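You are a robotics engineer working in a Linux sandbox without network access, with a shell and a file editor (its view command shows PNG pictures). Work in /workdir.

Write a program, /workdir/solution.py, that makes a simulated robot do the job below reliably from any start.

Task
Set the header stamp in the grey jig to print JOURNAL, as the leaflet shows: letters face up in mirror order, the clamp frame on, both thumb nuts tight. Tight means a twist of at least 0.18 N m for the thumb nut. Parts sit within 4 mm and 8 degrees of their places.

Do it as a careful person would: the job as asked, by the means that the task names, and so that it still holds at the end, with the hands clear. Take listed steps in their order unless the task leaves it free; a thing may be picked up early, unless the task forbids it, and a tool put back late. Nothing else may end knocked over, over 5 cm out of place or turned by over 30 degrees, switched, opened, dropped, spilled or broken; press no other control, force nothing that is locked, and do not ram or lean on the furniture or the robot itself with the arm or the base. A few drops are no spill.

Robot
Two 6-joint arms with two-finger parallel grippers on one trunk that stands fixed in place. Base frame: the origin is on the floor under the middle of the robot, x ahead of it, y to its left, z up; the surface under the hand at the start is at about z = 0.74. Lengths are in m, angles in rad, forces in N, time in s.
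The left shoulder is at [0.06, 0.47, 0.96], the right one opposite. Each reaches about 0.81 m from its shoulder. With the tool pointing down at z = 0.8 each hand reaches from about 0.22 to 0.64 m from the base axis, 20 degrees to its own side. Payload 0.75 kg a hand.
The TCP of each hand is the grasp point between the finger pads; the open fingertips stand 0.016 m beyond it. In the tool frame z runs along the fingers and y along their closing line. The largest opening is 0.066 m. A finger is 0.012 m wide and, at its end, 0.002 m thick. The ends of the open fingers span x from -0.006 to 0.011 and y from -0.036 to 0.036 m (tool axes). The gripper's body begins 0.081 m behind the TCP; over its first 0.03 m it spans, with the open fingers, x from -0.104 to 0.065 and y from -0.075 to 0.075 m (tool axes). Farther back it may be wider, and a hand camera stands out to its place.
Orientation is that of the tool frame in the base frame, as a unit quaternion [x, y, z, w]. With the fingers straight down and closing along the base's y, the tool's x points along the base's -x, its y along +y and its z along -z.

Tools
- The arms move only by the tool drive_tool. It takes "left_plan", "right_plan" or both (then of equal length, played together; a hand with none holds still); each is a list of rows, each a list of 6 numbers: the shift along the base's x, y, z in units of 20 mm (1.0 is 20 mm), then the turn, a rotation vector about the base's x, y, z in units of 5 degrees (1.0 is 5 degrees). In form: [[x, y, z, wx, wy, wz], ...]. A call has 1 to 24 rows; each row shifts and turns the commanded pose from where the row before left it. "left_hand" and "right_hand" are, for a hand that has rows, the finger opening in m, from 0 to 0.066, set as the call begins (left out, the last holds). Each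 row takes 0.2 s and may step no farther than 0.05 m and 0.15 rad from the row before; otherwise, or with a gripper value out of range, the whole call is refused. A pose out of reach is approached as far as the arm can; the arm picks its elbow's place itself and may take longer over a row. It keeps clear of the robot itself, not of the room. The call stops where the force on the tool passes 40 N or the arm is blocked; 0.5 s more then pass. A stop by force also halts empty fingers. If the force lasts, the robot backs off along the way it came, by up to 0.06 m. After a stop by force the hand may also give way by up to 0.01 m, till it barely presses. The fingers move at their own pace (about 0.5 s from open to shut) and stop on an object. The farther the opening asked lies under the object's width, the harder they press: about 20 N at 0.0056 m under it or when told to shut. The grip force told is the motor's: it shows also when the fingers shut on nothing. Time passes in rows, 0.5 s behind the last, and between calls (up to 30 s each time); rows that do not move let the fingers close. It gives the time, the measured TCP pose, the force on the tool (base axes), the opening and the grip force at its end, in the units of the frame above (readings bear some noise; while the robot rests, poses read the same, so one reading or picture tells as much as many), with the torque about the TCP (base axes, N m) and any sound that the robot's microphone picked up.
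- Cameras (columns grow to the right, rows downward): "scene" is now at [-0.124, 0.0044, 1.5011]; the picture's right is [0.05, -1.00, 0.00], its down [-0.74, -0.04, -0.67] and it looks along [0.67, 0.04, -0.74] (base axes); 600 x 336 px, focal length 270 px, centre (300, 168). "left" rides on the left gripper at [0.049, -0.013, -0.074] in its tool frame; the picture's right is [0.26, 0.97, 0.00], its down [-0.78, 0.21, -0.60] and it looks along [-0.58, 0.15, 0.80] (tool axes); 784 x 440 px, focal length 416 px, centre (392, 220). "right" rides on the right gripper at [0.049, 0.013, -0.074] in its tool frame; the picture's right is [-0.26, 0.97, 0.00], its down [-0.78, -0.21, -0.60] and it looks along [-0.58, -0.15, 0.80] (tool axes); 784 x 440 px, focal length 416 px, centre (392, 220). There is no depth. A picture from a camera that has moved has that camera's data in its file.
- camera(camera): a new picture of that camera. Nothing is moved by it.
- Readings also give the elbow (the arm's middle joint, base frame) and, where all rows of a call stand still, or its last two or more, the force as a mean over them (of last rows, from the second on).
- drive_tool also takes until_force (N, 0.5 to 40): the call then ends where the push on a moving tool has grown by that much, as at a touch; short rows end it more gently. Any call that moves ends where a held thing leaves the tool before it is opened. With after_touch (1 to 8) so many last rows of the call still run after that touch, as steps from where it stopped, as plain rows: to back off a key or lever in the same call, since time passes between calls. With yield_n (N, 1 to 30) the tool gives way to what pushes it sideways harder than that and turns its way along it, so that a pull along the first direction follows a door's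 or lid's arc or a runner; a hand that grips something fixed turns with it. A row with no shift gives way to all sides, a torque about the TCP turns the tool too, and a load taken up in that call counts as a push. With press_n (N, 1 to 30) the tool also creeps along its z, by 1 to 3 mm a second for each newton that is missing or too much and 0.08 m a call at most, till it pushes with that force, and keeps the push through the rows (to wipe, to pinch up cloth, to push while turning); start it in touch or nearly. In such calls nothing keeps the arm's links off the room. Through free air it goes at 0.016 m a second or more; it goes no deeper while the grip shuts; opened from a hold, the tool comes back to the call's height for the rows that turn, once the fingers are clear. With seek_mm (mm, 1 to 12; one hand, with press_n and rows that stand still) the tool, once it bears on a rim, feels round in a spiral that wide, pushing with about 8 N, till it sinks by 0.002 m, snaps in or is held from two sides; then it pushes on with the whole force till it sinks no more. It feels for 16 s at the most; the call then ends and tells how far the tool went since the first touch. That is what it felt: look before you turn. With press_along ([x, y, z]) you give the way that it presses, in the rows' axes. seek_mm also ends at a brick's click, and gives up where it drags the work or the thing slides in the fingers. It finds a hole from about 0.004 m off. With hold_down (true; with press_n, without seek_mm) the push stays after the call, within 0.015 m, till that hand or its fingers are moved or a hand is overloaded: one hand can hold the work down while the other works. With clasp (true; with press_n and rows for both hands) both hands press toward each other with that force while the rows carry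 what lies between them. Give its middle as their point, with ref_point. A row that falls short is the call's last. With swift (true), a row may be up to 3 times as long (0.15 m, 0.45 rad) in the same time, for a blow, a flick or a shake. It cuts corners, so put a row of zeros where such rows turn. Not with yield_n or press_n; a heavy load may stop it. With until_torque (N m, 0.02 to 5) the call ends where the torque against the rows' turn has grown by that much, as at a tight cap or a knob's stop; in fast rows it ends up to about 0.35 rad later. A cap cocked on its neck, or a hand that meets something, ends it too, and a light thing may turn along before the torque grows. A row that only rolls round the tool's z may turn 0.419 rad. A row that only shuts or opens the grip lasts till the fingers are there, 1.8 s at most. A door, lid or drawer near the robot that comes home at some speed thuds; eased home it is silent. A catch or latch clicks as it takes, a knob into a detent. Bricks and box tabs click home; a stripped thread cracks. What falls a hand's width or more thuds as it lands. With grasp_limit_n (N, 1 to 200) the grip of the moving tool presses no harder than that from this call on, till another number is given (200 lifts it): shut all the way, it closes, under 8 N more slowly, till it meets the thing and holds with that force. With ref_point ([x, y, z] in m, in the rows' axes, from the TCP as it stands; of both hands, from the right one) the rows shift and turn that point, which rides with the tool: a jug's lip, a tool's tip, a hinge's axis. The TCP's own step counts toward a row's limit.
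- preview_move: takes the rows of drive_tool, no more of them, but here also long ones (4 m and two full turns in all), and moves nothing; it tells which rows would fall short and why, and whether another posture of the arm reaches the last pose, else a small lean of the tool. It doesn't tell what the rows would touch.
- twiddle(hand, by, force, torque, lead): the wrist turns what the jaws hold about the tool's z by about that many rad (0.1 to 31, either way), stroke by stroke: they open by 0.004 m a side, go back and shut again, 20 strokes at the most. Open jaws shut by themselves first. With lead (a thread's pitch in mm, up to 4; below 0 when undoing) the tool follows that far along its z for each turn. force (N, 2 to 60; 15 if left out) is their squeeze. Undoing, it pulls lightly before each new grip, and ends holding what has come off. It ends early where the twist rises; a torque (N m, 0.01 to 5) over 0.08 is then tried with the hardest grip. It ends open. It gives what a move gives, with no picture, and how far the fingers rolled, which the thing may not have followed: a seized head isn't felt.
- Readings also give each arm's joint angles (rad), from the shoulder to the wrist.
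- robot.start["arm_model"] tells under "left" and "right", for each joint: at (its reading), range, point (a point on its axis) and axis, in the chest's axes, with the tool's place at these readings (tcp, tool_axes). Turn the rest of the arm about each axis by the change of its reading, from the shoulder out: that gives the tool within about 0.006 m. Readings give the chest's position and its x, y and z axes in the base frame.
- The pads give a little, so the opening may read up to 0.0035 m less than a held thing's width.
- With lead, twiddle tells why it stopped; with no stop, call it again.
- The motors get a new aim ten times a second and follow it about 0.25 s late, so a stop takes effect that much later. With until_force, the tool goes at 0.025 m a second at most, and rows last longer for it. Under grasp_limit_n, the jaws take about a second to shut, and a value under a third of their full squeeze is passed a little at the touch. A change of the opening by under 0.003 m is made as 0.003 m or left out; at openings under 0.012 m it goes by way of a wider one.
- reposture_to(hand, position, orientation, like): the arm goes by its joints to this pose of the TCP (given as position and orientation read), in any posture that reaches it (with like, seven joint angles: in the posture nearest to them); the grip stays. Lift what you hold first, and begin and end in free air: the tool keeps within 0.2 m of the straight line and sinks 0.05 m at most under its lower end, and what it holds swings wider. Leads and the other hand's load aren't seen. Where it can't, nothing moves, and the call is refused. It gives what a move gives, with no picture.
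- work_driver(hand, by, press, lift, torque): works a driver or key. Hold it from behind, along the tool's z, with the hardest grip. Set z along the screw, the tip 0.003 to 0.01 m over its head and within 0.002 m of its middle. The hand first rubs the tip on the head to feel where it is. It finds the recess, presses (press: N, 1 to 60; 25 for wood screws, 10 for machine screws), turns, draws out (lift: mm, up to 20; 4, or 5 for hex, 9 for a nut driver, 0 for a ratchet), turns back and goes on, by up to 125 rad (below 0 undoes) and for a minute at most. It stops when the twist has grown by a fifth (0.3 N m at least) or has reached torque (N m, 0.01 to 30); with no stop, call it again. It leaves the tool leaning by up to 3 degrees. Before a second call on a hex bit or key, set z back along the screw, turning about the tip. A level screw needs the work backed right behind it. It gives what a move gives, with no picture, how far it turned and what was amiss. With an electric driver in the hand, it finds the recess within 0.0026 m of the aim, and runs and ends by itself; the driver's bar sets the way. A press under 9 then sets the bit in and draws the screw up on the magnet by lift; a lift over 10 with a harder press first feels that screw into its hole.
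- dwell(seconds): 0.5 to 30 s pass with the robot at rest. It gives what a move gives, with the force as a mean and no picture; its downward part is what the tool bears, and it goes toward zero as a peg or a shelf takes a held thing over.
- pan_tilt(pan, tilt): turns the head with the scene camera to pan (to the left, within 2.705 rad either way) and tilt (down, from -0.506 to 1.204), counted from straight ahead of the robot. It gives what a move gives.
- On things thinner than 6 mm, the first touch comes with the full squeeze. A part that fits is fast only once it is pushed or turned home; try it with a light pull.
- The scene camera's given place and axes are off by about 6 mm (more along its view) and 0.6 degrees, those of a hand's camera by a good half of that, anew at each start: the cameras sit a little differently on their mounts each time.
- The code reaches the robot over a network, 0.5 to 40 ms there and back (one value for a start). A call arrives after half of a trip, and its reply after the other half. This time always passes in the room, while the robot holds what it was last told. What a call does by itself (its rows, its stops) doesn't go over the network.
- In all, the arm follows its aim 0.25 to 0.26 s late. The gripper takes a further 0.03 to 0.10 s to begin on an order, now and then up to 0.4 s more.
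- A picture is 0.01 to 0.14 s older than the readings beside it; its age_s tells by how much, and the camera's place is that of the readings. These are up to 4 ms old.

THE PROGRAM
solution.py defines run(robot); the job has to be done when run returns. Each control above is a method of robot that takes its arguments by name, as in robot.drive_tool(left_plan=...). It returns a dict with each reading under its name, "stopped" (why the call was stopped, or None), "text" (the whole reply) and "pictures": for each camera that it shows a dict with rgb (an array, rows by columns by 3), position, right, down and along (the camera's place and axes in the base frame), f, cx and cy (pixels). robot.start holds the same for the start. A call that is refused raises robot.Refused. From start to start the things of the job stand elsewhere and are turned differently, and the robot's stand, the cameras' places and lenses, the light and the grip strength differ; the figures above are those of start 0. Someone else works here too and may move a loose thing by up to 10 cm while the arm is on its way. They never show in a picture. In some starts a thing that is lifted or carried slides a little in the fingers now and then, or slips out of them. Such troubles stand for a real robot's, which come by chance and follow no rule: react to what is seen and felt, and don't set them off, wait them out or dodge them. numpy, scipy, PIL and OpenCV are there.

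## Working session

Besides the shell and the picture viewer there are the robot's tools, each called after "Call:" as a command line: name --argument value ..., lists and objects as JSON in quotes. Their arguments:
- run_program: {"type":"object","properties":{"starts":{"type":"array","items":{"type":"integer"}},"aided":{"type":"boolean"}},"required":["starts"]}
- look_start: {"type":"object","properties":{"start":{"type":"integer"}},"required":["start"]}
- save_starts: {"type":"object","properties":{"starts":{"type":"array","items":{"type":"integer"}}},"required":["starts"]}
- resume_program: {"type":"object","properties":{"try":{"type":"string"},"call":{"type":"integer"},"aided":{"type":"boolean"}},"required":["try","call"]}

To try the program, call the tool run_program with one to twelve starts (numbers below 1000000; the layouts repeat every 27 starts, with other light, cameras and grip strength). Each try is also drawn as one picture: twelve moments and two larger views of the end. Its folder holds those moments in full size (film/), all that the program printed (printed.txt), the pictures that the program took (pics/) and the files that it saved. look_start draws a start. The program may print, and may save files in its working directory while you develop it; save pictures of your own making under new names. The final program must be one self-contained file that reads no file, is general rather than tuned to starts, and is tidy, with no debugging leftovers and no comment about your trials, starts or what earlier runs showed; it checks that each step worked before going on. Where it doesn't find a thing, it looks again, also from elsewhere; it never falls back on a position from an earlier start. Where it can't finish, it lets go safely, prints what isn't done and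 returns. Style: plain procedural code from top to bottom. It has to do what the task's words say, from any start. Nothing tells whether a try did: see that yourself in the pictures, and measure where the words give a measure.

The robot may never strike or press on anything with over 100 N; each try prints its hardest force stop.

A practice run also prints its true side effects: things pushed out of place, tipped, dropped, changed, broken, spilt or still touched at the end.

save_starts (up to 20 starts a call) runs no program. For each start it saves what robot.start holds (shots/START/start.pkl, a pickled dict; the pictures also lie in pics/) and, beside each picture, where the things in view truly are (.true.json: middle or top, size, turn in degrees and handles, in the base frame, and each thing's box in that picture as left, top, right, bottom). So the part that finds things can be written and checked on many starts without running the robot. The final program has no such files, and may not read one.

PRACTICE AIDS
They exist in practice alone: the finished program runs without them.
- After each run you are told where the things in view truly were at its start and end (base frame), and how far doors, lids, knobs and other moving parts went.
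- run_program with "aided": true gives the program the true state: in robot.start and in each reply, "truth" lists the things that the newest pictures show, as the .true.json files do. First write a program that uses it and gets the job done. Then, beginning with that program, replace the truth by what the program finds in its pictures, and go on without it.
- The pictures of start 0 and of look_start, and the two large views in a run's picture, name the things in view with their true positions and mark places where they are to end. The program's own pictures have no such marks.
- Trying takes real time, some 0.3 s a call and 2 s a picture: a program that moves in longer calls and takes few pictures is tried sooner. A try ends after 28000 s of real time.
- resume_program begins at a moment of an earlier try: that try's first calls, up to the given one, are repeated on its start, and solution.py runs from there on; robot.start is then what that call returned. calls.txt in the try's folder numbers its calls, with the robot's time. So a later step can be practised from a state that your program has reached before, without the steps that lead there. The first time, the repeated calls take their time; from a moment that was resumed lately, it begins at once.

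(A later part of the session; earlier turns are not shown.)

```bash
cd /workdir && cat src/f_find.py
```

```text
# ---------------------------------------------------------------- looking and finding

GROUND = np.stack(np.meshgrid(*[CORNER[k] + COARSE * (np.arange(CELLS[k] // COARSE) + 0.5) for k in (0, 1)], [TABLE],
                              indexing="ij"), -1)[:, :, 0]
LYING = [(X, angle, 15) for angle in (0, 48, 70, 90, 110, 180)] + [(Y, angle, 15) for angle in (48, 75, 100)]
BACK = 660.0  # behind this line may stand the leaflet
SLIDES = np.arange(-9, 9.1, 1.5)
ON_FRAME = np.array([(x, y, 4) for x in (-15, 0, 15) for y in range(-100, 101, 10) if x or abs(y) > 60], float)
BESIDE_FRAME = np.array([(x, y, 4) for x in (-28, 0, 28) for y in range(-114, 115, 19) if x or not 50 < abs(y) < 110], float)
REST = Bag(solids=[box(28, 125, (-14, -10), BEECH)] + [box(28, (s * 66, s * 78), (-10, 0), BEECH) for s in SIDES], prints=())


def camera_pose(picture):
    axes = np.array([picture["right"], picture["down"], picture["along"]], float).T
    return pose(1000 * np.array(picture["position"]), Rotation.from_matrix(axes).as_matrix())


def grid_poses(xs, ys, z, yaws):
    spots = np.array([(x, y, z) for x in xs for y in ys], float)
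    poses = np.repeat([pose(R=turn(Z, yaw)) for yaw in yaws], len(spots), 0)
    poses[:, :3, 3] = np.tile(spots, (len(yaws), 1))
    return poses


def scan(view, shape, poses, count, away=()):
    """The few poses, well apart, at which a shape's colours match a distant view best."""
    middle = pose(poses[:, :3, 3].mean(0))
    points, colours = (a[:220] for a in painted(view, shape, middle, (), WOOD))
    worth = np.concatenate([likeness(view, view.colours[0], points, colours, poses[k:k + 2000]) for k in range(0, len(poses), 2000)])
    found = []
    for T in away:
        worth[(np.abs(carry(inv(T), poses[:, :3, 3])[:, :2]) < (48, 200)).all(1)] = -1
    for _ in range(count):
        found.append(poses[worth.argmax()])
        worth[norm(poses[:, :3, 3] - found[-1][:3, 3]) < 45] = -1
    return found


def overview(world):
    for arm in world.arms:
        park(world, arm)
    world.robot.pan_tilt(pan=0.0, tilt=0.9)
    picture = world.robot.camera(camera="scene")["pictures"]["scene"]
    return new_view(picture, camera_pose(picture))


def sight_stamp(world, arm, view):
    """Where the view shows enough of the stamp, learns from it where the arm truly stands."""
    others = standing(world)[1:] + ([] if arm.load is None else [(arm.load.shape, tool_of(arm) @ arm.grip)])
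    if len(seen_edges(view, STAMP, world.stamp.pose, others)[0]) < 110:
        return False
    J = stamp_steps(world, arm, arm.q)
    doubt = J @ world.doubt @ J.T + spread(0.6, 0.25)
    fit = locate(view, STAMP, world.stamp.pose, doubt, others, search=np.trace(doubt[:3, :3]) > 6)
    fit = fit_edges(view, STAMP, fit.pose, fit.pose, doubt + spread(1, 0.5), others, (2, 1.5, 1.5))
    if fit.score < 0.55:
        return False
    known = np.linalg.inv(np.linalg.inv(2 * fit.known + 1e-4 * np.eye(6)) + spread(0.2, 0.08))
    world.sights.append(Bag(arm=arm, q=arm.q, pose=inv(view.cam) @ fit.pose, known=known, misfit=0))
    calibrate(world)
    return True


def look(world, arm):
    view = new_view(world.robot.camera(camera=arm.name)["pictures"][arm.name], true_camera(arm, arm.q))
    view.free = finger_mask(view, tool_of(arm), arm.gap)
    view.sighted = sight_stamp(world, arm, view)
    view.cam = true_camera(arm, arm.q)
    view.free = finger_mask(view, tool_of(arm), arm.gap)
    return view


def make_way(world, arm):
    for other in world.arms:
        if other is not arm:
            park(world, other)


def look_at(world, arm, point, distance, yaw, lean=0):
    """Looks at a point between the open fingers, with the hand turned about as wished and within easy reach."""
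    wish = turn(Z, -SHOULDER_SIDE[arm.name] * yaw) @ turn(Y, lean) @ DOWN
    steps = np.radians([(a, b, c) for a in range(-40, 41, 8) for b in range(-40, 41, 8) for c in range(-90, 91, 15)])
    tools = np.tile(np.eye(4), (len(steps), 1, 1))
    tools[:, :3, :3] = Rotation.from_rotvec(steps * [1, 1, 0]).as_matrix() @ Rotation.from_rotvec(steps * Z).as_matrix() @ wish
    eye = arm.mount[:3, 3]
    tools[:, :3, 3] = point - tools[:, :3, :3] @ (eye + distance * (12 * Z - eye) / norm(12 * Z - eye))
    low = (tools[:, 2, :3] @ HAND_ENDS.T).min(1) + tools[:, 2, 3]
    tools[:, 2, 3] += np.maximum(0, CLEAR - low)
    costs = (strain(arm, tools) + (steps ** 2) @ [6, 6, 1.5] + np.maximum(0, CLEAR - low) / 15
             + np.maximum(0, np.abs(tools[:, 0, 3] - 420) - 160) / 5)
    if not np.isfinite(costs.min()):
        return None
    make_way(world, arm)
    travel(world, arm, tools[costs.argmin()], WIDE)
    return look(world, arm)


def nearer_arm(world, point):
    return min(world.arms, key=lambda arm: norm(point - arm.shoulder))


def find_stamp(world):
    """Finds the stamp in the head's view, and lets each hand learn its errors by looking at it from several sides."""
    scene = overview(world)
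    for guess in scan(scene, STAMP, grid_poses(range(360, 620, 5), range(-280, 280, 7), TABLE, (-8, 0, 8)), 3):
        world.stamp, world.sights = Bag(first=guess, pose=guess), []
        for arm in world.arms:
            arm.errors = np.zeros(15)
        calibrate(world)
        if all(learn_arm(world, arm) for arm in world.arms):
            return True
    return False


def learn_arm(world, arm):
    side, seen = SHOULDER_SIDE[arm.name], 0
    for n, (y, distance, yaw, lean) in enumerate(((0, 310, 45, 0), (20, 280, 0, 0), (20, 220, 90, 0), (70, 170, -90, 20), (30, 170, 90, -10),
                                                  (60, 180, 0, -10), (0, 250, 70, 10), (40, 220, -40, 10), (40, 200, 120, 0))):
        if seen >= 6 or n - seen > 3:
            break
        view = look_at(world, arm, carry(world.stamp.pose, (0, side * y, FLOOR)), distance, yaw, lean)
        seen += view is not None and view.sighted
    return seen >= 4


def evidence(fit):
    return (fit.score - 0.55) * fit.count


def refind(world, view, part, doubt, search=False):
    """Measures a part anew near its known pose. False where the view doesn't show it there."""
    guesses = [part.pose] + [part.pose @ pose(13 * Z, DOWN)] * (part.shape is NUT)
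    if part.shape is FRAME and not search:
        guesses = [part.pose @ pose(slide * Y) for slide in SLIDES]
    for wide in ([True] if search else [False, True]):
        fit = max((locate(view, part.shape, T, doubt * (4 if wide and not search else 1), standing(world, part),
                          None if part.name in WORD else WOOD, wide) for T in guesses), key=evidence)
        by_edges = fit.score > 0.65 and (part.fallen or part.shape is NUT)  # a nut's glint spoils its colours
        if fit.count >= 30 and (by_edges or not part.fallen and fit.score > 0.5 and fit.alike > 0.5):
            part.pose = fit.pose
            part.fallen = part.fallen or lean_of(fit.pose) > 60
            return True
    return False


def blobs(view, mask, z, areas):
    """The middles, at height z, of the patches of a mask whose areas (mm²) lie within bounds."""
    count, _, stats, middles = cv2.connectedComponentsWithStats((mask & view.free).astype(np.uint8))
    places = on_level(view, middles[1:], z)
    depth = carry(inv(view.cam), places)[:, 2]
    area = stats[1:, cv2.CC_STAT_AREA] * (depth / view.f) ** 2
    return places[(area > areas[0]) & (area < areas[1]) & (depth < 480) & (places[:, 0] < 770) & (np.abs(places[:, 1]) < 560)]


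def face_colours(letter):
    """Points on a letter's face and round it, with their colours."""
    points = np.array([(x, y, 33) for x in np.arange(-11, 11.1, 1.1) for y in np.arange(-11, 11.1, 1.1)])
    ink = cv2.blur(LETTERS[letter].prints[0][1].astype(np.float32), (5, 5))
    red = sample(ink, (points[:, None, :2] + 10) * INK)
    plate = (np.abs(points[:, :2]) < (9.75, WIDTH[letter] / 2 - 0.2)).all(1)[:, None]
    return points, np.where(plate, red * RED + (1 - red) * WHITE[0], (120, 125, 120))


def read_letter(view, place):
    """The likeliest letters, with their poses, for a red patch."""
    guesses, near = [], np.arange(-3, 3.1, 1.5)
    poses = grid_poses(place[0] + near, place[1] + near, place[2] - 33, range(-180, 180, 12))
    for letter in WORD:
        worth = likeness(view, view.colours[0], *face_colours(letter), poses) + 0.02 * poses[:, 0, 0]
        for _ in range(2 if letter == "O" else 1):
            best = worth.argmax()
            guesses.append((worth[best], letter, poses[best]))
            worth[np.abs(poses[:, :2, 0] @ poses[best, :2, 0]) > 0.6] = -1
    return sorted(guesses, key=lambda guess: -guess[0])[:2]


def explained(view, place, parts, z):
    """Whether the patch at a place belongs to one of these parts, whose middles lie z over their undersides."""
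    return any(norm(on_level(view, project(view, carry(p.pose, z * Z)), place[2]) - place) < 9 for p in parts if p.pose is not None)


def notice_letters(world, view, red):
    loose = np.diag(np.r_[2.5, 2.5, 2.5, 0.01, 0.01, 0.1] ** 2)
    for place in blobs(view, red, TABLE + 35, (30, 240)):
        if explained(view, place, [world.parts[letter] for letter in WORD if not world.parts[letter].fallen], 33):
            continue
        fits = [(locate(view, LETTERS[letter], T, loose, standing(world, world.parts[letter]), None, False), letter)
                for worth, letter, T in read_letter(view, place) if worth > 0.5]
        fits = [(fit, letter) for fit, letter in fits if fit.count >= 50 and fit.alike > 0.6 and fit.score + fit.alike > 1.36]
        if fits:
            fit, letter = max(fits, key=lambda entry: entry[0].score + 2 * entry[0].alike)
            part = world.parts[letter]
            if not part.done:
                before = part.pose if part.pose is not None else part.last
                backwards = letter in "NO" and before is not None and fit.pose[:2, 0] @ before[:2, 0] < 0
                part.pose, part.shape, part.fallen = fit.pose @ pose(R=turn(Z, 180 * backwards)), LETTERS[letter], False


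def notice_nuts(world, view, yellow):
    nuts, loose = [part for part in world.parts.values() if part.shape is NUT], np.diag(np.r_[3, 3, 1, 0.01, 0.01, 0.01] ** 2)
    for place in blobs(view, yellow, TABLE + 10, (200, 900)):
        missing = [nut for nut in nuts if nut.pose is None]
        if not missing or explained(view, place, nuts, 10) or (np.abs(carry(inv(world.stamp.pose), place)[:2]) < (40, 125)).all():
            continue
        fits = [locate(view, NUT, T, loose, standing(world)) for T in (pose(place - 10 * Z), pose(place + 3 * Z, DOWN))]
        fit = max(fits, key=evidence)
        if fit.count >= 70 and fit.score > (0.5 if missing[0].last is None else 0.6) and fit.alike > (0.4 if fit.score > 0.72 else 0.6):
            missing[0].pose, missing[0].fallen = fit.pose, lean_of(fit.pose) > 10


def edge_maps(view):
    """For eight directions, how clearly the picture shows an edge across that direction near each pixel."""
    gx, gy = (cv2.Sobel(view.tone, -1, *order, scale=0.125) for order in ((1, 0), (0, 1)))
    slopes = [norm(gx * np.cos(a) + gy * np.sin(a)) for a in np.arange(8) * np.pi / 8]
    clear = [np.maximum(0, slopes[k] - 2 * slopes[k - 4]) * view.free for k in range(8)]
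    return np.array([cv2.dilate((c / (c + 1.5 * view.grain)).astype(np.float32), np.ones((5, 5), np.uint8)) for c in clear])


def slid_onto_edges(view, edges, shape, T, stride):
    """A pose slid across the picture to where the shape's edges are met best, and how well they are met."""
    whole = Bag(**{**vars(view), "free": np.ones_like(view.free)})
    pixels, normals, _ = edge_steps(view, T, *(a[::2] for a in seen_edges(whole, shape, T)))
    if len(pixels) < 20:
        return 0.0, T
    shifts = np.round(np.mgrid[-0.5:0.5:17j, -0.5:0.5:17j].reshape(2, -1).T * stride)
    u, v = np.clip(np.round(pixels + shifts[:, None]).astype(int), 0, np.array(view.free.shape[::-1]) - 1).T
    worth = edges[np.round(np.arctan2(normals[:, 1], normals[:, 0]) * 8 / np.pi).astype(int)[:, None] % 8, v, u].mean(0)
    return worth.max(), moved(T, view.cam[:3, :2] @ shifts[worth.argmax()] * carry(inv(view.cam), T[:3, 3])[2] / view.f)


def amid_table(view, place):
    """Whether the view shows mostly bare table round a place. The leaflet's pictures of the parts have none round them."""
    pixels = project(view, np.c_[place[:2] + 30 * ROUND, np.full(len(ROUND), TABLE)])
    return np.mean(in_view(view, pixels) & (norm((sample(view.colours[0], pixels) - view.wood)[:, 1:]) < 0.15)) > 0.55


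def fallen_guesses(world, view, shape, mark, ways, colour, heights):
    """Poses, best first, that put a shape's marked point near an unexplained patch of its colour and its edges on edges."""
    turns = [turn(Z, yaw) @ turn(axis, angle) for axis, angle, step in ways for yaw in range(0, 360 if angle % 180 else 180, step)]
    eye, edges, pixels = view.cam[:3, 3], edge_maps(view), np.argwhere(colour & view.free)[:, ::-1]
    for other, T in standing(world)[1:]:
        pixels = pixels[~np.isfinite(cast(grown(other), T, eye, rays(view, pixels))[0])]
    stride, patches = 18 * view.f / (eye[2] - TABLE), []
    while len(pixels) >= 10:
        near = norm(pixels - pixels[norm(pixels - view.centre).argmin()]) < 1.2 * stride
        pixel, pixels, guesses = pixels[near].mean(0), pixels[~near], []
        for level in (2, 18, 34, 48) if near.sum() >= 10 else ():
            below = on_level(view, pixel, TABLE + level + 12)
            if norm(below - eye) < 370 and (level < heights[tuple(cells(below))] + 6 if below[0] < BACK else level < 6 and amid_table(view, below)):
                for R in turns:
                    place = on_level(view, pixel, TABLE + level + ((mark - shape.points) @ R[2]).max())
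                    guesses.append(slid_onto_edges(view, edges, shape, pose(place - R @ mark, R), stride))
        patches += sorted(guesses, key=lambda guess: -guess[0])[:10]
    return [T for _, T in sorted(patches, key=lambda guess: -guess[0])[:60]]


def share_in_colour(view, shape, T, others):
    """How much of a shape's picture has about the hue that it should have; none where a letter's wood would be too dark."""
    points, colours = painted(view, shape, T, others, None)
    if len(points) < 40:
        return 0.0
    seen = sample(view.colours[0], project(view, carry(T, points))) - view.wood
    right = norm((seen - channels(colours) + channels(WOOD))[:, 1:]) < 0.3
    return float(right.mean()) if shape is NUT or np.mean(right & (seen[:, 0] > -0.09)) > 0.2 else 0.0


def inside(points, things):
    return any(((low < local) & (local < high)).all(1).any()
               for shape, T in things for local in [carry(inv(T), points)] for low, high, _, _ in shape.solids)


def notice_fallen(world, view, part, colour):
    """Looks for a part that may lie in any way and on anything."""
    if part.shape is NUT:
        shape, mark, ways = NUT, 7 * Z, [(X, 0, 360), (X, 180, 360), (X, 90, 20), (X, 28, 60), (X, 152, 60)]
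    else:
        shape, mark, ways = BLANKS[part.name], 32 * Z, LYING
    others, heights, fits = standing(world), height_maps(world, part)[3], []
    for T in fallen_guesses(world, view, shape, mark, ways, colour, heights):
        along = np.r_[T[:3, 3] - view.cam[:3, 3], 0, 0, 0]
        doubt = spread(3, 9) + 36 * np.outer(along, along) / (along @ along)
        fit = fit_edges(view, shape, T, T, doubt, others, (5, 5, 4, 3, 3, 2.5, 2, 1.5, 1.5))
        points = carry(fit.pose, shape.points)
        middle, foot = points.mean(0), points[:, 2].min() - TABLE
        if (fit.count < 60 or fit.score < 0.68 + 0.05 * sum(norm(place - middle) < 20 for place in world.mirages)
                or not -6 < foot < heights[tuple(cells(middle))] + 10 or inside((points + middle) / 2, others[shape is NUT:])):
            continue
        edge_on = shape is NUT and abs(fit.pose[:3, 2] @ along[:3]) < 0.12 * norm(along)
        least = 0.4 if shape is NUT else 0.7 if lean_of(fit.pose) > 45 else 0.48
        if (not edge_on or amid_table(view, middle)) and share_in_colour(view, shape, fit.pose, others) > least:
            fits.append(fit)
    if fits:
        part.pose, part.shape, part.unread = max(fits, key=evidence).pose, shape, part.name in ("N", "O")
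        part.fallen = shape is not NUT or lean_of(part.pose) > 9
        if not part.fallen:
            part.pose = pose(part.pose[:3, 3])


def letter_signs(view, redder, yellower, thorough):
    """Red, or a thin white line with some red beside it, which is all that a lying letter may show of its face.

    One that stands on its face shows only wooden corners."""
    white = cv2.morphologyEx(cv2.GaussianBlur(np.log(view.rgb[..., 2] + 14), (0, 0), 0.7), cv2.MORPH_TOPHAT, np.ones((7, 7), np.uint8))
    signs = (redder > 0.25) | (white > 0.14) & (cv2.dilate(redder, np.ones((11, 11), np.uint8)) > 0.08)
    if thorough:
        edges = edge_maps(view)
        signs |= (np.minimum(edges[:4], edges[4:]).max(0) > 0.25) & (np.abs(redder) < 0.2) & (np.abs(yellower) < 0.2)
    return signs


def table_colour(world, view):
    pixels = np.argwhere(view.free & (view.colours[0][..., 2] > 0.15))[::23, ::-1]
    pixels = pixels[~np.isfinite(cast(STAMP, world.stamp.pose, view.cam[:3, 3], rays(view, pixels))[0])]
    return np.median(view.colours[0][pixels[:, 1], pixels[:, 0]], 0) if len(pixels) > 800 else channels(WOOD)


def notice(world, view, thorough=False):
    """Takes note of letters and nuts that the view shows at new places."""
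    view.wood = table_colour(world, view)
    _, redder, yellower = np.moveaxis(view.colours[0] - view.wood, -1, 0)
    notice_letters(world, view, redder > 0.38)
    notice_nuts(world, view, yellower > 0.28)
    for part in world.parts.values():
        if part.pose is None and part.last is not None and part.shape is not FRAME:
            notice_fallen(world, view, part, yellower > 0.28 if part.shape is NUT else letter_signs(view, redder, yellower, thorough))


def chart(world, view, reach):
    """Marks the bare table that a view shows within reach of its camera. Gives where it shows the table at all."""
    pixels = project(view, GROUND)
    shown = in_view(view, pixels) & (norm(GROUND - view.cam[:3, 3]) < reach)
    rgb = sample(cv2.blur(view.rgb, (3, 3)), pixels)
    world.bare |= shown & (rgb[..., 0] > 1.22 * rgb[..., 2] + 4)
    return shown


def survey(world):
    """The head's view, set right by the stamp, and how much the table's places stand out in it."""
    scene = overview(world)
    fit = locate(scene, STAMP, world.stamp.pose, spread(8, 0.05), standing(world)[1:])
    scene.cam = moved(scene.cam, between(fit.pose, world.stamp.pose)[:3])
    chart(world, scene, 1200)
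    plain = channels(cv2.medianBlur(scene.rgb.astype(np.uint8), 13))
    contrast = np.clip(norm(cv2.GaussianBlur(channels(scene.rgb) - plain, (0, 0), 0.8)) * 12 - 1, 0, 1)
    return scene, sample(cv2.dilate(contrast, np.ones((3, 3), np.uint8)), project(scene, GROUND + 10 * Z))


def search(world, parts, views, thorough=False):
    """Looks closely at what stands out on the table, first near where the parts last were, till they are found."""
    scene, weight = survey(world)
    for shape, T in standing(world) + world.rests:
        weight[(np.abs(carry(inv(T), GROUND)[..., :2]) < np.abs(shape.solids[0][1][:2]).clip(15) + 15).all(-1)] *= 0.1
    weight = (weight + 0.01) * ((np.abs(GROUND[..., 0] - 470) < 240) & (np.abs(GROUND[..., 1] - world.stamp.pose[1, 3]) < 400))
    for part in parts:
        if part.pose is None and part.last is not None:
            weight *= 0.2 + np.exp(-(norm(GROUND - part.last[:3, 3]) / 120) ** 2)
    side = 0
    for n in range(views):
        if all(part.pose is not None for part in parts):
            break
        blurred = cv2.GaussianBlur(weight, (0, 0), 30 / COARSE) * np.where(side * GROUND[..., 1] > 0, 4, 1)
        point = GROUND.reshape(-1, 3)[blurred.argmax()]
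        arm = nearer_arm(world, point)
        view, side = look_at(world, arm, point, 260, next(world.yaws), 12), SHOULDER_SIDE[arm.name]
        weight[norm(GROUND - point) < 45] *= 0.4
        if view is not None:
            notice(world, view, thorough or n >= 8)
            weight[cv2.erode(chart(world, view, 400).astype(np.uint8), np.ones((11, 11), np.uint8)) > 0] *= 0.05
    return all(part.pose is not None for part in parts)


def find_frame(world):
    """Finds a frame that lies level, where the head's view suggests it."""
    frame, level = world.parts["frame"], np.diag(np.r_[12, 12, 7, 0.02, 0.02, 0.08] ** 2)
    poses = grid_poses(range(260, 700, 7), world.stamp.pose[1, 3] + np.arange(-260, 261, 10), TABLE + 8, range(-90, 90, 7))
    for guess in scan(survey(world)[0], FRAME, poses, 3, [world.stamp.pose]):
        for yaw in (20, 60):
            view = look_at(world, nearer_arm(world, guess[:3, 3]), guess[:3, 3], 270, yaw, 5)
            frame.pose, frame.fallen = guess, False
            if view is not None and refind(world, view, frame, level, True):
                if not world.rests and frame.pose[2, 3] > TABLE + 8:
                    world.rests.append((REST, frame.pose))
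                return True
            frame.pose = None
    return False


def frame_signs(world, view):
    """1 where a view has the frame's colour, -1 where it has another, 0 where the grey jig or a finger hides the answer."""
    lighter, redder, yellower = np.moveaxis(view.colours[0] - table_colour(world, view), -1, 0)
    dark, jig = (np.hypot(redder + 0.18, yellower + 0.36) < 0.18) & (lighter < 0.02), np.zeros(view.free.shape, np.uint8)
    colour = cast(STAMP, world.stamp.pose, view.cam[:3, 3], rays(view, np.argwhere(view.free)[:, ::-1]))[1]
    jig[view.free] = colour[:, 2] > colour[:, 0]
    unknown = dark & (cv2.dilate(jig, np.ones((5, 5), np.uint8)) > 0) | ~view.free
    return np.pad(np.where(unknown, 0, 2.0 * dark - 1)[1:-1, 1:-1], 1).astype(np.float32)


def frame_by_signs(world, views):
    """The pose at which the frame best covers its colour in all these views, searched from coarse to fine."""
    rng, y = np.random.default_rng(len(world.sights)), world.stamp.pose[1, 3]
    low, high = np.array([[270, y - 300, TABLE, -1.6, -0.6, -3], [680, y + 300, TABLE + 70, 1.6, 0.6, 3]])
    tries = rng.uniform(low, high, (30000, 6)) * [1, 1, 1, 0.4, 0.6, 1]
    for size in np.geomspace(10, 0.7, 14):
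        turns = Rotation.from_euler("yxz", tries[:, 3:]).as_matrix()
        on, beside = (points @ turns.transpose(0, 2, 1) + tries[:, None, :3] for points in (ON_FRAME, BESIDE_FRAME))
        foot = on[..., 2].min(1) - TABLE
        on_stamp = (np.abs(carry(inv(world.stamp.pose), on)[..., :2]) < (25, 110)).all(-1).any(-1)
        worth = -np.abs(foot - 4) / 400 - np.maximum(0, -foot) / 20 - ~on_stamp * np.maximum(0, foot - 18) / 30
        for view in views:
            signs = cv2.GaussianBlur(view.signs, (0, 0), 0.3 + 0.6 * size * view.f / (view.cam[2, 3] - TABLE))
            worth += sample(signs, project(view, on)).mean(1) - 0.5 * np.maximum(0, sample(signs, project(view, beside))).mean(1)
        found, best = pose(tries[worth.argmax(), :3], turns[worth.argmax()]), tries[np.argsort(-worth)[:int(20 + 30 * size)]]
        tries = np.clip(rng.choice(best, 5000) + size * rng.standard_normal((5000, 6)) * [1, 1, 1, 0.04, 0.012, 0.012], low, high)
    return found


def find_fallen_frame(world):
    """Finds a frame that may lie in any way and on anything. Its edges have to fit in two views."""
    frame, views, others = world.parts["frame"], [survey(world)[0]], standing(world)
    views[0].signs = frame_signs(world, views[0])
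    guess = frame_by_signs(world, views)
    for yaw in (20, 80, -20, 110, 50):
        view = look_at(world, nearer_arm(world, guess[:3, 3]), guess[:3, 3], 290, yaw, 5)
        if view is None:
            continue
        view.signs, views = frame_signs(world, view), views + [view]
        guess = frame_by_signs(world, views)
        starts = [guess @ pose((0, slide, 4), turn(Y, angle)) @ pose(-4 * Z) for angle in range(-90, 90, 10) for slide in (-4, 0, 4)]
        fit = max((fit_edges(view, FRAME, T, T, spread(4, 5), others, (6, 5, 5, 4, 3, 2.5, 2, 1.5, 1.5)) for T in starts), key=evidence)
        checks = [fit_edges(earlier, FRAME, fit.pose, fit.pose, spread(1.5, 0.7), others) for earlier in views[1:-1]]
        if evidence(fit) > 20 and any(evidence(check) > 12 for check in checks):
            frame.pose, frame.fallen = fit.pose if fit.pose[2, 2] > 0 else fit.pose @ pose(8 * Z, DOWN), False
            return True
    return False


def read_label(world, part):
    """N and O look the same either way round. The label on the block's side tells which way they stand."""
    arm, seen = nearer_arm(world, part.pose[:3, 3]), (yaw_of(part.pose) + 90) % 180 - 90
    view = look_at(world, arm, carry(part.pose, 20 * Z), 150, -SHOULDER_SIDE[arm.name] * seen, -12)
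    if view is not None and refind(world, view, part, RESTING):
        side = np.sign(carry(inv(part.pose), view.cam[:3, 3])[0])
        points = [(10 * side, y, z) for y in np.arange(-4.5, 4.6, 0.5) for z in np.arange(13, 25, 0.5)]
        light = sample(view.rgb, project(view, carry(part.pose, points)))[:, 0]
        labelled = np.percentile(light, 8) < 0.55 * np.percentile(light, 80)
        part.pose, part.unread = part.pose @ pose(R=turn(Z, 180 * (labelled == (side > 0)))), False
```

```bash
cd /workdir && cat src/g_job.py
```

```text
# ---------------------------------------------------------------- the job

RESTING = np.diag(np.r_[2, 2, 1.5, 0.015, 0.015, 0.05] ** 2)
PATIENCE = 2600  # s
TIGHT, WRIST_FRICTION, STROKE, NUT_GAP = 0.18, 0.04, 2.85, 38.0
IN_HAND = np.diag(np.r_[2, 0.6, 2, 0.03, 0.1, 0.03] ** 2)
LONG_IN_HAND = np.diag(np.r_[2, 0.4, 1.5, 0.003, 0.05, 0.003] ** 2)
FRAME_AIMS = [(0, -0.8, 0), (0, -0.8, 0), (-1, -0.8, 0), (1, -0.8, 0), (0, -1.8, 0), (0, 0.5, 0)]


def lose(part):
    part.last, part.pose, part.done = part.pose if part.pose is not None else part.last, None, False


def mistrust(world, part, place):
    """Gives up a part's pose. What seemed to be a fallen part there has to show more clearly to be believed again."""
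    if part.fallen:
        world.mirages.append(carry(place, part.shape.points).mean(0))
    lose(part)


def pick(world, part):
    """Looks at a part from above its grip, takes it and checks the hold. Gives the arm that holds it, or None."""
    for _ in range(3):
        plan, before = plan_pick(world, part), part.pose
        if not np.isfinite(plan.cost):
            return mistrust(world, part, before)
        arm, tool = plan.arm, part.pose @ inv(plan.grip)
        make_way(world, arm)
        travel(world, arm, moved(tool, max(40, CLEAR - 6 - lowest(arm, tool)) * tool[:3, 2] / tool[2, 2]), WIDE)
        view = look(world, arm)
        if not refind(world, view, part, RESTING * (5 if part.fallen else 1)):
            lose(part)
        notice(world, view, part.fallen)
        if part.pose is None:
            return mistrust(world, part, before)
        if seated(world, part) or part.unread and not part.fallen:
            return None
        if part.shape is NUT:
            part.pose = part.pose @ pose(R=turn(Z, -yaw_of(inv(before) @ part.pose)))
        change = between(before, part.pose)
        if norm(change[:3]) + 60 * norm(change[3:]) < 9:
            break
    else:
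        return None
    if not line_up(world, arm, plan.grip, moved(part.pose, 4 * Z), 1.4, gap=plan.width + OPENING):
        return None
    sink(world, arm, plan.grip, part.pose)
    set_fingers(world, arm, 0)
    if abs(arm.gap - plan.width + 1.5) > 3.5:
        set_fingers(world, arm, plan.width + OPENING)
        return mistrust(world, part, part.pose) if part.fallen else None
    arm.load, arm.grip, arm.width = part, inv(tool_of(arm)) @ part.pose, plan.width
    lose(part)
    return arm


def squared(grip):
    """A box's pose in the fingers with its sides flat on the pads."""
    axis = grip[:3, np.abs(grip[1, :3]).argmax()]
    return moved(pose(PAD * Z), np.r_[0, 0, 0, np.cross(axis, Y) * np.sign(axis[1])]) @ pose(-PAD * Z) @ grip


def measure_grip(world, arm, view):
    """Measures how the part sits in the fingers, also where it has slid. False where the view doesn't show it there.

    The frame's long edges fit wherever it has slid along them, so its place is always searched for."""
    tool, shape, long = tool_of(arm), arm.load.shape, arm.load.shape is FRAME
    guess, axes, pads = tool @ (squared(arm.grip) if long else arm.grip), np.kron(np.eye(2), tool[:3, :3]), tool @ pose(PAD * Z)
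    doubt = axes @ (LONG_IN_HAND if long else IN_HAND) @ axes.T
    fit = fit_edges(view, shape, guess, guess, doubt)
    if long or fit.score < 0.58:
        starts = [pads @ pose((x, 0, z), turn(Y, tilt)) @ inv(pads) @ guess
                  for x in SLIDES for z in (-3, 0, 3) for tilt in ((-4, 0, 4) if long else (0,))]
        starts.append(match_colours(view, shape, guess, 4 * doubt, (), None))
        slid = max((fit_edges(view, shape, T, guess, 4 * doubt) for T in starts), key=lambda fit: fit.score)
        fit = slid if slid.score > max(0.55, fit.score + (0.02 if long else 0.06)) else fit
    if fit.count < 30 or fit.score < 0.45:
        return False
    arm.grip = inv(tool) @ fit.pose
    return True


def in_pocket(world, part):
    if part.pose is None or part.fallen:
        return False
    x, y, z = (inv(world.stamp.pose) @ part.pose)[:3, 3]
    return abs(x) < 2.5 and abs(y) < POCKET_END and abs(z - FLOOR) < 3 and lean_of(part.pose) < 6


def letter_place(world, letter, packed=False):
    """A letter's y in the pocket: against its neighbour as that stands, or with the whole row packed to the right end."""
    k = WORD.index(letter)
    end = -POCKET_END + sum(WIDTH[other] for other in WORD[:k])
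    if k and not packed and world.parts[WORD[k - 1]].pose is not None:
        end = max(end, (inv(world.stamp.pose) @ world.parts[WORD[k - 1]].pose)[1, 3] + WIDTH[WORD[k - 1]] / 2)
    return end + WIDTH[letter] / 2


def goal_of(world, part):
    if part.name in WORD:
        return world.stamp.pose @ pose((0, letter_place(world, part.name), FLOOR))
    if part.shape is FRAME:
        return world.stamp.pose @ pose(RIM * Z)
    return world.stamp.pose @ pose((0, part.side * STUD_Y, THREAD_TOP))


def insert_letter(world, arm, goal):
    """Lowers the held letter into the pocket beside its neighbour, and pushes the row together with it."""
    letter = arm.load.name
    aside = min(3.5, (POCKET_END - letter_place(world, letter) - WIDTH[letter] / 2) / 2 + 0.3)
    if not (line_up(world, arm, arm.grip, goal @ pose((0, max(aside, 3), 37)), 1.6)
            and line_up(world, arm, arm.grip, goal @ pose((0, aside, 11)), 0.9)
            and work_down(world, arm, goal @ pose((0, aside, -0.5)), 3.5)):
        return False
    if letter != WORD[-1]:
        tool, along = goal @ pose((0, aside, -0.5)) @ inv(arm.grip), world.stamp.pose[:2, 1]
        before = (inv(world.stamp.pose) @ tool_of(arm) @ arm.grip)[1, 3]
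        push = min(12, before - letter_place(world, letter, True) + 3)
        swing(world, arm, tool, [(*(-share * push * along), 0) for share in (0.35, 0.7, 1)])
        after = (inv(world.stamp.pose) @ tool_of(arm) @ arm.grip)[1, 3]
        swing(world, arm, tool, [(*((after - before) * along), 0)])
    return True


def insert_frame(world, arm, goal):
    """Lowers the frame over the letters and works it down the studs. It isn't wiggled on top of the letters: they would tip."""
    entry = moved(goal, next(world.frame_aims))
    if not line_up(world, arm, arm.grip, moved(entry, 29 * Z), 0.8, 70) or sink(world, arm, arm.grip, moved(entry, 12 * Z)) > 5.5:
        return False
    arm.load.waits = True
    return work_down(world, arm, moved(goal, 8 * Z), 4) and work_down(world, arm, moved(goal, -2 * Z), 5.3)


def start_nut(world, arm, goal):
    """Lowers the nut onto its stud. One that the stud may have caught counts as on: lifted, it would take the stamp along.

    Pressed on the stud's tip, the nut drifts outward. It mustn't slide off, or the stud would jam beside a finger."""
    if not line_up(world, arm, arm.grip, moved(goal, 9 * Z), 0.7):
        return False
    on = work_down(world, arm, moved(goal, -Z), 3.5, ((2.5, -3 * outward(arm, goal[:3, 3])), (2, -Z)))
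    miss = between(goal, tool_of(arm) @ arm.grip)
    return on or holding(arm) and miss[2] < 4.3 and norm(miss[:2]) < 2.3


def put_down(world, arm, spot):
    line_up(world, arm, arm.grip, moved(spot, 5 * Z), 3)
    return sink(world, arm, arm.grip, moved(spot, -2.5 * Z)) < 8


def way_in(part, final):
    """The height from which a part is looked at before it is lowered, and what lowers it."""
    if not final:
        return 25, put_down
    return (55, insert_letter) if part.name in WORD else (45, insert_frame) if part.shape is FRAME else (26, start_nut)


def place(world, arm):
    """Takes the held part to its goal, or else to a free spot or back where it was, and lets go there.

    The frame may slide far along the fingers. It goes back whenever it isn't seen in its place there."""
    part, long, seen = arm.load, arm.load.shape is FRAME, True
    if long:
        travel(world, arm, aloft(arm, tool_of(arm)))
        seen = holding(arm) and measure_grip(world, arm, look(world, arm))
    for attempt in range(7 if holding(arm) else 0):
        part.goal = goal_of(world, part)
        plan = plan_place(world, arm, attempt < 5)
        if not np.isfinite(plan.cost) or long and not seen:
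            plan = Bag(final=False, place=part.last)
        height, put = way_in(part, plan.final)
        hover = moved(plan.place, height * Z) @ inv(arm.grip)
        travel(world, arm, hover)
        if not holding(arm):
            break
        before, stamp = arm.grip, world.stamp.pose
        seen = measure_grip(world, arm, look(world, arm))
        change = between(before, arm.grip)
        if attempt < 6 and (norm(change[:3]) + 40 * norm(change[3:]) > 6 or not seen and (plan.final if long else attempt < 1)):
            continue
        if put(world, arm, world.stamp.pose @ inv(stamp) @ plan.place) or attempt == 6:
            part.pose, arm.load = tool_of(arm) @ arm.grip, None
            set_fingers(world, arm, arm.width + OPENING)
            travel(world, arm, hover)
            set_fingers(world, arm, WIDE)
            view = look(world, arm)
            if part.fallen or not refind(world, view, part, RESTING):
                lose(part)
                notice(world, view)
            elif plan.final and part.name in WORD[1:]:
                refind(world, view, world.parts[WORD[WORD.index(part.name) - 1]], RESTING)
            return
        if not holding(arm):
            break
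    part.last, arm.load = tool_of(arm), None
    travel(world, arm, aloft(arm, tool_of(arm)), WIDE)


def seated(world, part):
    miss = between(goal_of(world, part), part.pose)
    if part.shape is NUT:
        return norm(miss[:2]) < 5 and -10 < miss[2] < 3 and lean_of(part.pose) < 8
    if part.shape is FRAME:
        return norm(miss[:2]) < 3 and -5 < miss[2] < 2.2 and lean_of(part.pose) < 2.5
    slack = (inv(world.stamp.pose) @ part.pose)[1, 3] - letter_place(world, part.name, True)
    most = 2 if part.name == WORD[-2] and not in_pocket(world, world.parts[WORD[-1]]) else 6
    return in_pocket(world, part) and -2.5 < slack < most and lean_of(part.pose) < 4 and abs(miss[5]) < 0.1 and not part.waits


def find(world, part):
    if part.shape is FRAME:
        return any(find_fallen_frame(world) or find_frame(world) for _ in range(2))
    return any(search(world, [part], views, thorough) for views, thorough in ((12, False), (12, True), (30, True)))


def row_stands(world):
    """Looks the row over. A letter that no view shows standing in the pocket is to be set anew, with all after it."""
    doubted, middle = [world.parts[letter] for letter in WORD], carry(world.stamp.pose, 60 * Z)
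    for yaw in (0, 50, 100):
        view = look_at(world, nearer_arm(world, middle), middle, 170, yaw) if doubted else None
        if view is not None:
            doubted = [part for part in doubted if not (refind(world, view, part, RESTING) and in_pocket(world, part))]
    for part in doubted:
        lose(part)
        for letter in WORD[WORD.index(part.name):]:
            world.parts[letter].done = False
    return not doubted


def bring_nearer(world, part):
    """Moves a part toward its seat. A letter needs room beside it, so the next one comes out first if it's already in."""
    if part.name in WORD[:-1] and not part.fallen:
        later = world.parts[WORD[WORD.index(part.name) + 1]]
        if in_pocket(world, later):
            part, later.waits, later.done = later, True, False
    part.goal, part.tries = goal_of(world, part), part.tries + 1
    arm = pick(world, part)
    if arm is not None:
        place(world, arm)


def grip_nut(world, arm, pads, wrist):
    """Lets go of a nut on its stud, rolls the wrist to an angle, and grips the nut anew. pads: where the pads are to be."""
    if holding(arm):
        set_fingers(world, arm, NUT_GAP)
    follow(world, arm, lift_path(arm, max(2, pads[2, 3] + PAD + 14 - tool_of(arm)[2, 3])))
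    if abs(wrist - arm.q[5]) > 0.1:
        roll(world, arm, wrist - arm.q[5])
    q = read_joints(arm, pads @ pose(-PAD * Z))
    goal = true_tool(arm, np.r_[q[:5], wrist]) @ pose(PAD * Z)
    line_up(world, arm, pose(PAD * Z), goal, 1.1, gap=NUT_GAP)
    miss = between(goal, tool_of(arm) @ pose(PAD * Z))
    if norm(miss[:2]) > 3 or abs(miss[2]) > 3.5:
        return False
    set_fingers(world, arm, 0)
    return holding(arm)


def twist_on(world, arm, pads):
    """Twists a nut on in small steps from a fresh grip, as far as the fingers hold. Gives the greatest twist felt."""
    twists = [WRIST_FRICTION]
    if grip_nut(world, arm, pads, arm.q[5] if arm.q[5] < STROKE - 0.4 else -STROKE):
        while len(twists) < 6 and roll(world, arm, 0.065) and holding(arm):
            twists.append(arm.twist)
    return max(twists) - WRIST_FRICTION


def run_down(world, arm, pads):
    """Turns a nut down its stud, stroke by stroke, till it also resists a fresh grip. Gives the twist felt there.

    Where mere friction has ended a stroke, the next ones end only at a higher torque."""
    misses, limit = 0, 0.08
    for _ in range(16):
        misses = 0 if grip_nut(world, arm, pads, -STROKE) else misses + 1
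        if misses == 3:
            break
        if not misses and not roll(world, arm, 2 * STROKE, until_torque=limit):
            twist, limit = twist_on(world, arm, pads), min(limit + 0.025, 0.13)
            if twist > 0.7 * TIGHT:
                return twist
    return 0.0


def twist_tight(world, arm, pads):
    """Runs a nut down and twists it on from several grips. Gives the twist that two of them have reached."""
    peaks = [0.0, run_down(world, arm, pads)]
    while max(peaks) and len(peaks) < (6 if sorted(peaks)[-2] >= TIGHT else 11):
        peaks.append(twist_on(world, arm, pads))
    return sorted(peaks)[-2]


def tighten(world, nut):
    """Runs a nut down its stud, stroke by stroke, and twists it tight."""
    middle, nut.tries = carry(world.stamp.pose, (0, nut.side * STUD_Y, FRAME_TOP + 11)), nut.tries + 2
    arm = nearer_arm(world, middle)
    leans = np.arange(0, 14, 0.5)
    choices = np.array([pose(middle, turn(np.cross(outward(arm, middle), Z), lean) @ DOWN) for lean in leans])
    pads = choices[(strain(arm, choices @ pose(-PAD * Z)) + (leans / 5) ** 2).argmin()]
    hover = moved(pads @ pose(-PAD * Z), 30 * Z)
    make_way(world, arm)
    travel(world, arm, true_tool(arm, np.r_[read_joints(arm, hover)[:5], np.clip(arm.q[5], -2, 2)]), WIDE)
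    arm.width = NUT_WIDTH
    set_fingers(world, arm, NUT_GAP)
    twist = twist_tight(world, arm, pads)
    if holding(arm):
        set_fingers(world, arm, NUT_GAP)
    travel(world, arm, moved(tool_of(arm), 30 * Z))
    set_fingers(world, arm, WIDE)
    nut.pose, nut.fallen = pose(middle - 11 * Z), False
    if not refind(world, look(world, arm), nut, RESTING + np.diag(np.r_[0, 0, 4, 0, 0, 0])):
        lose(nut)
        return False
    return twist >= TIGHT and nut.pose[2, 3] < TABLE + FRAME_TOP + 2.5


def new_world(robot):
    world = Bag(robot=robot, parts=new_parts(), rests=[], mirages=[], bare=np.zeros(GROUND.shape[:2], bool),
                yaws=cycle((20, 60, -20, 90, 40)), frame_aims=cycle(FRAME_AIMS))
    world.arms = [Bag(name=name, shoulder=np.array([60, 470 * side, 960.0]), errors=np.zeros(15), load=None)
                  for name, side in SHOULDER_SIDE.items()]
    take_readings(world, robot.start)
    for arm in world.arms:
        reset_aim(arm)
        arm.mount = inv(tool_of(arm)) @ camera_pose(robot.start["pictures"][arm.name])
    world.parts["first nut"].side, world.parts["second nut"].side = SIDES
    return world


def assemble(world):
    """Fits the parts in their order, from wherever they lie or come to lie: the letters, the frame, and each nut.

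    The frame only goes on a row that was just seen to stand; off its seat on the stamp, it goes to the table first."""
    while world.time < PATIENCE and all(part.tries < 14 for part in world.parts.values()):
        part = next((part for part in world.parts.values() if not part.done), None)
        if part is None or part.pose is None and not find(world, part):
            return
        if part.unread and not part.fallen:
            read_label(world, part)
            part.unread = False
        part.waits = part.shape is FRAME and part.pose[2, 3] > TABLE + 25
        if seated(world, part):
            part.done = part.shape is not NUT or tighten(world, part)
        elif part.shape is not FRAME or part.waits or row_stands(world):
            bring_nearer(world, part)


def stand_clear(world):
    for arm in world.arms:
        if arm.load is not None:
            travel(world, arm, moved(arm.load.last, 25 * Z) @ inv(arm.grip))
            put_down(world, arm, arm.load.last)
            arm.load = None
        if arm.gap < NUT_GAP:
            set_fingers(world, arm, arm.gap + OPENING)
        park(world, arm)


def run(robot):
    world = new_world(robot)
    try:
        if any(find_stamp(world) for _ in range(2)):
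            find_frame(world)
            search(world, [part for part in world.parts.values() if part.shape is not FRAME], 9)
            assemble(world)
    except robot.Refused as refusal:
        print("The robot refused a move:", refusal)
    stand_clear(world)
    left = [part.name for part in world.parts.values() if not part.done]
    print("Not done: " + ", ".join(left) if left else "JOURNAL is set, the frame is on and both nuts are tight.")
```

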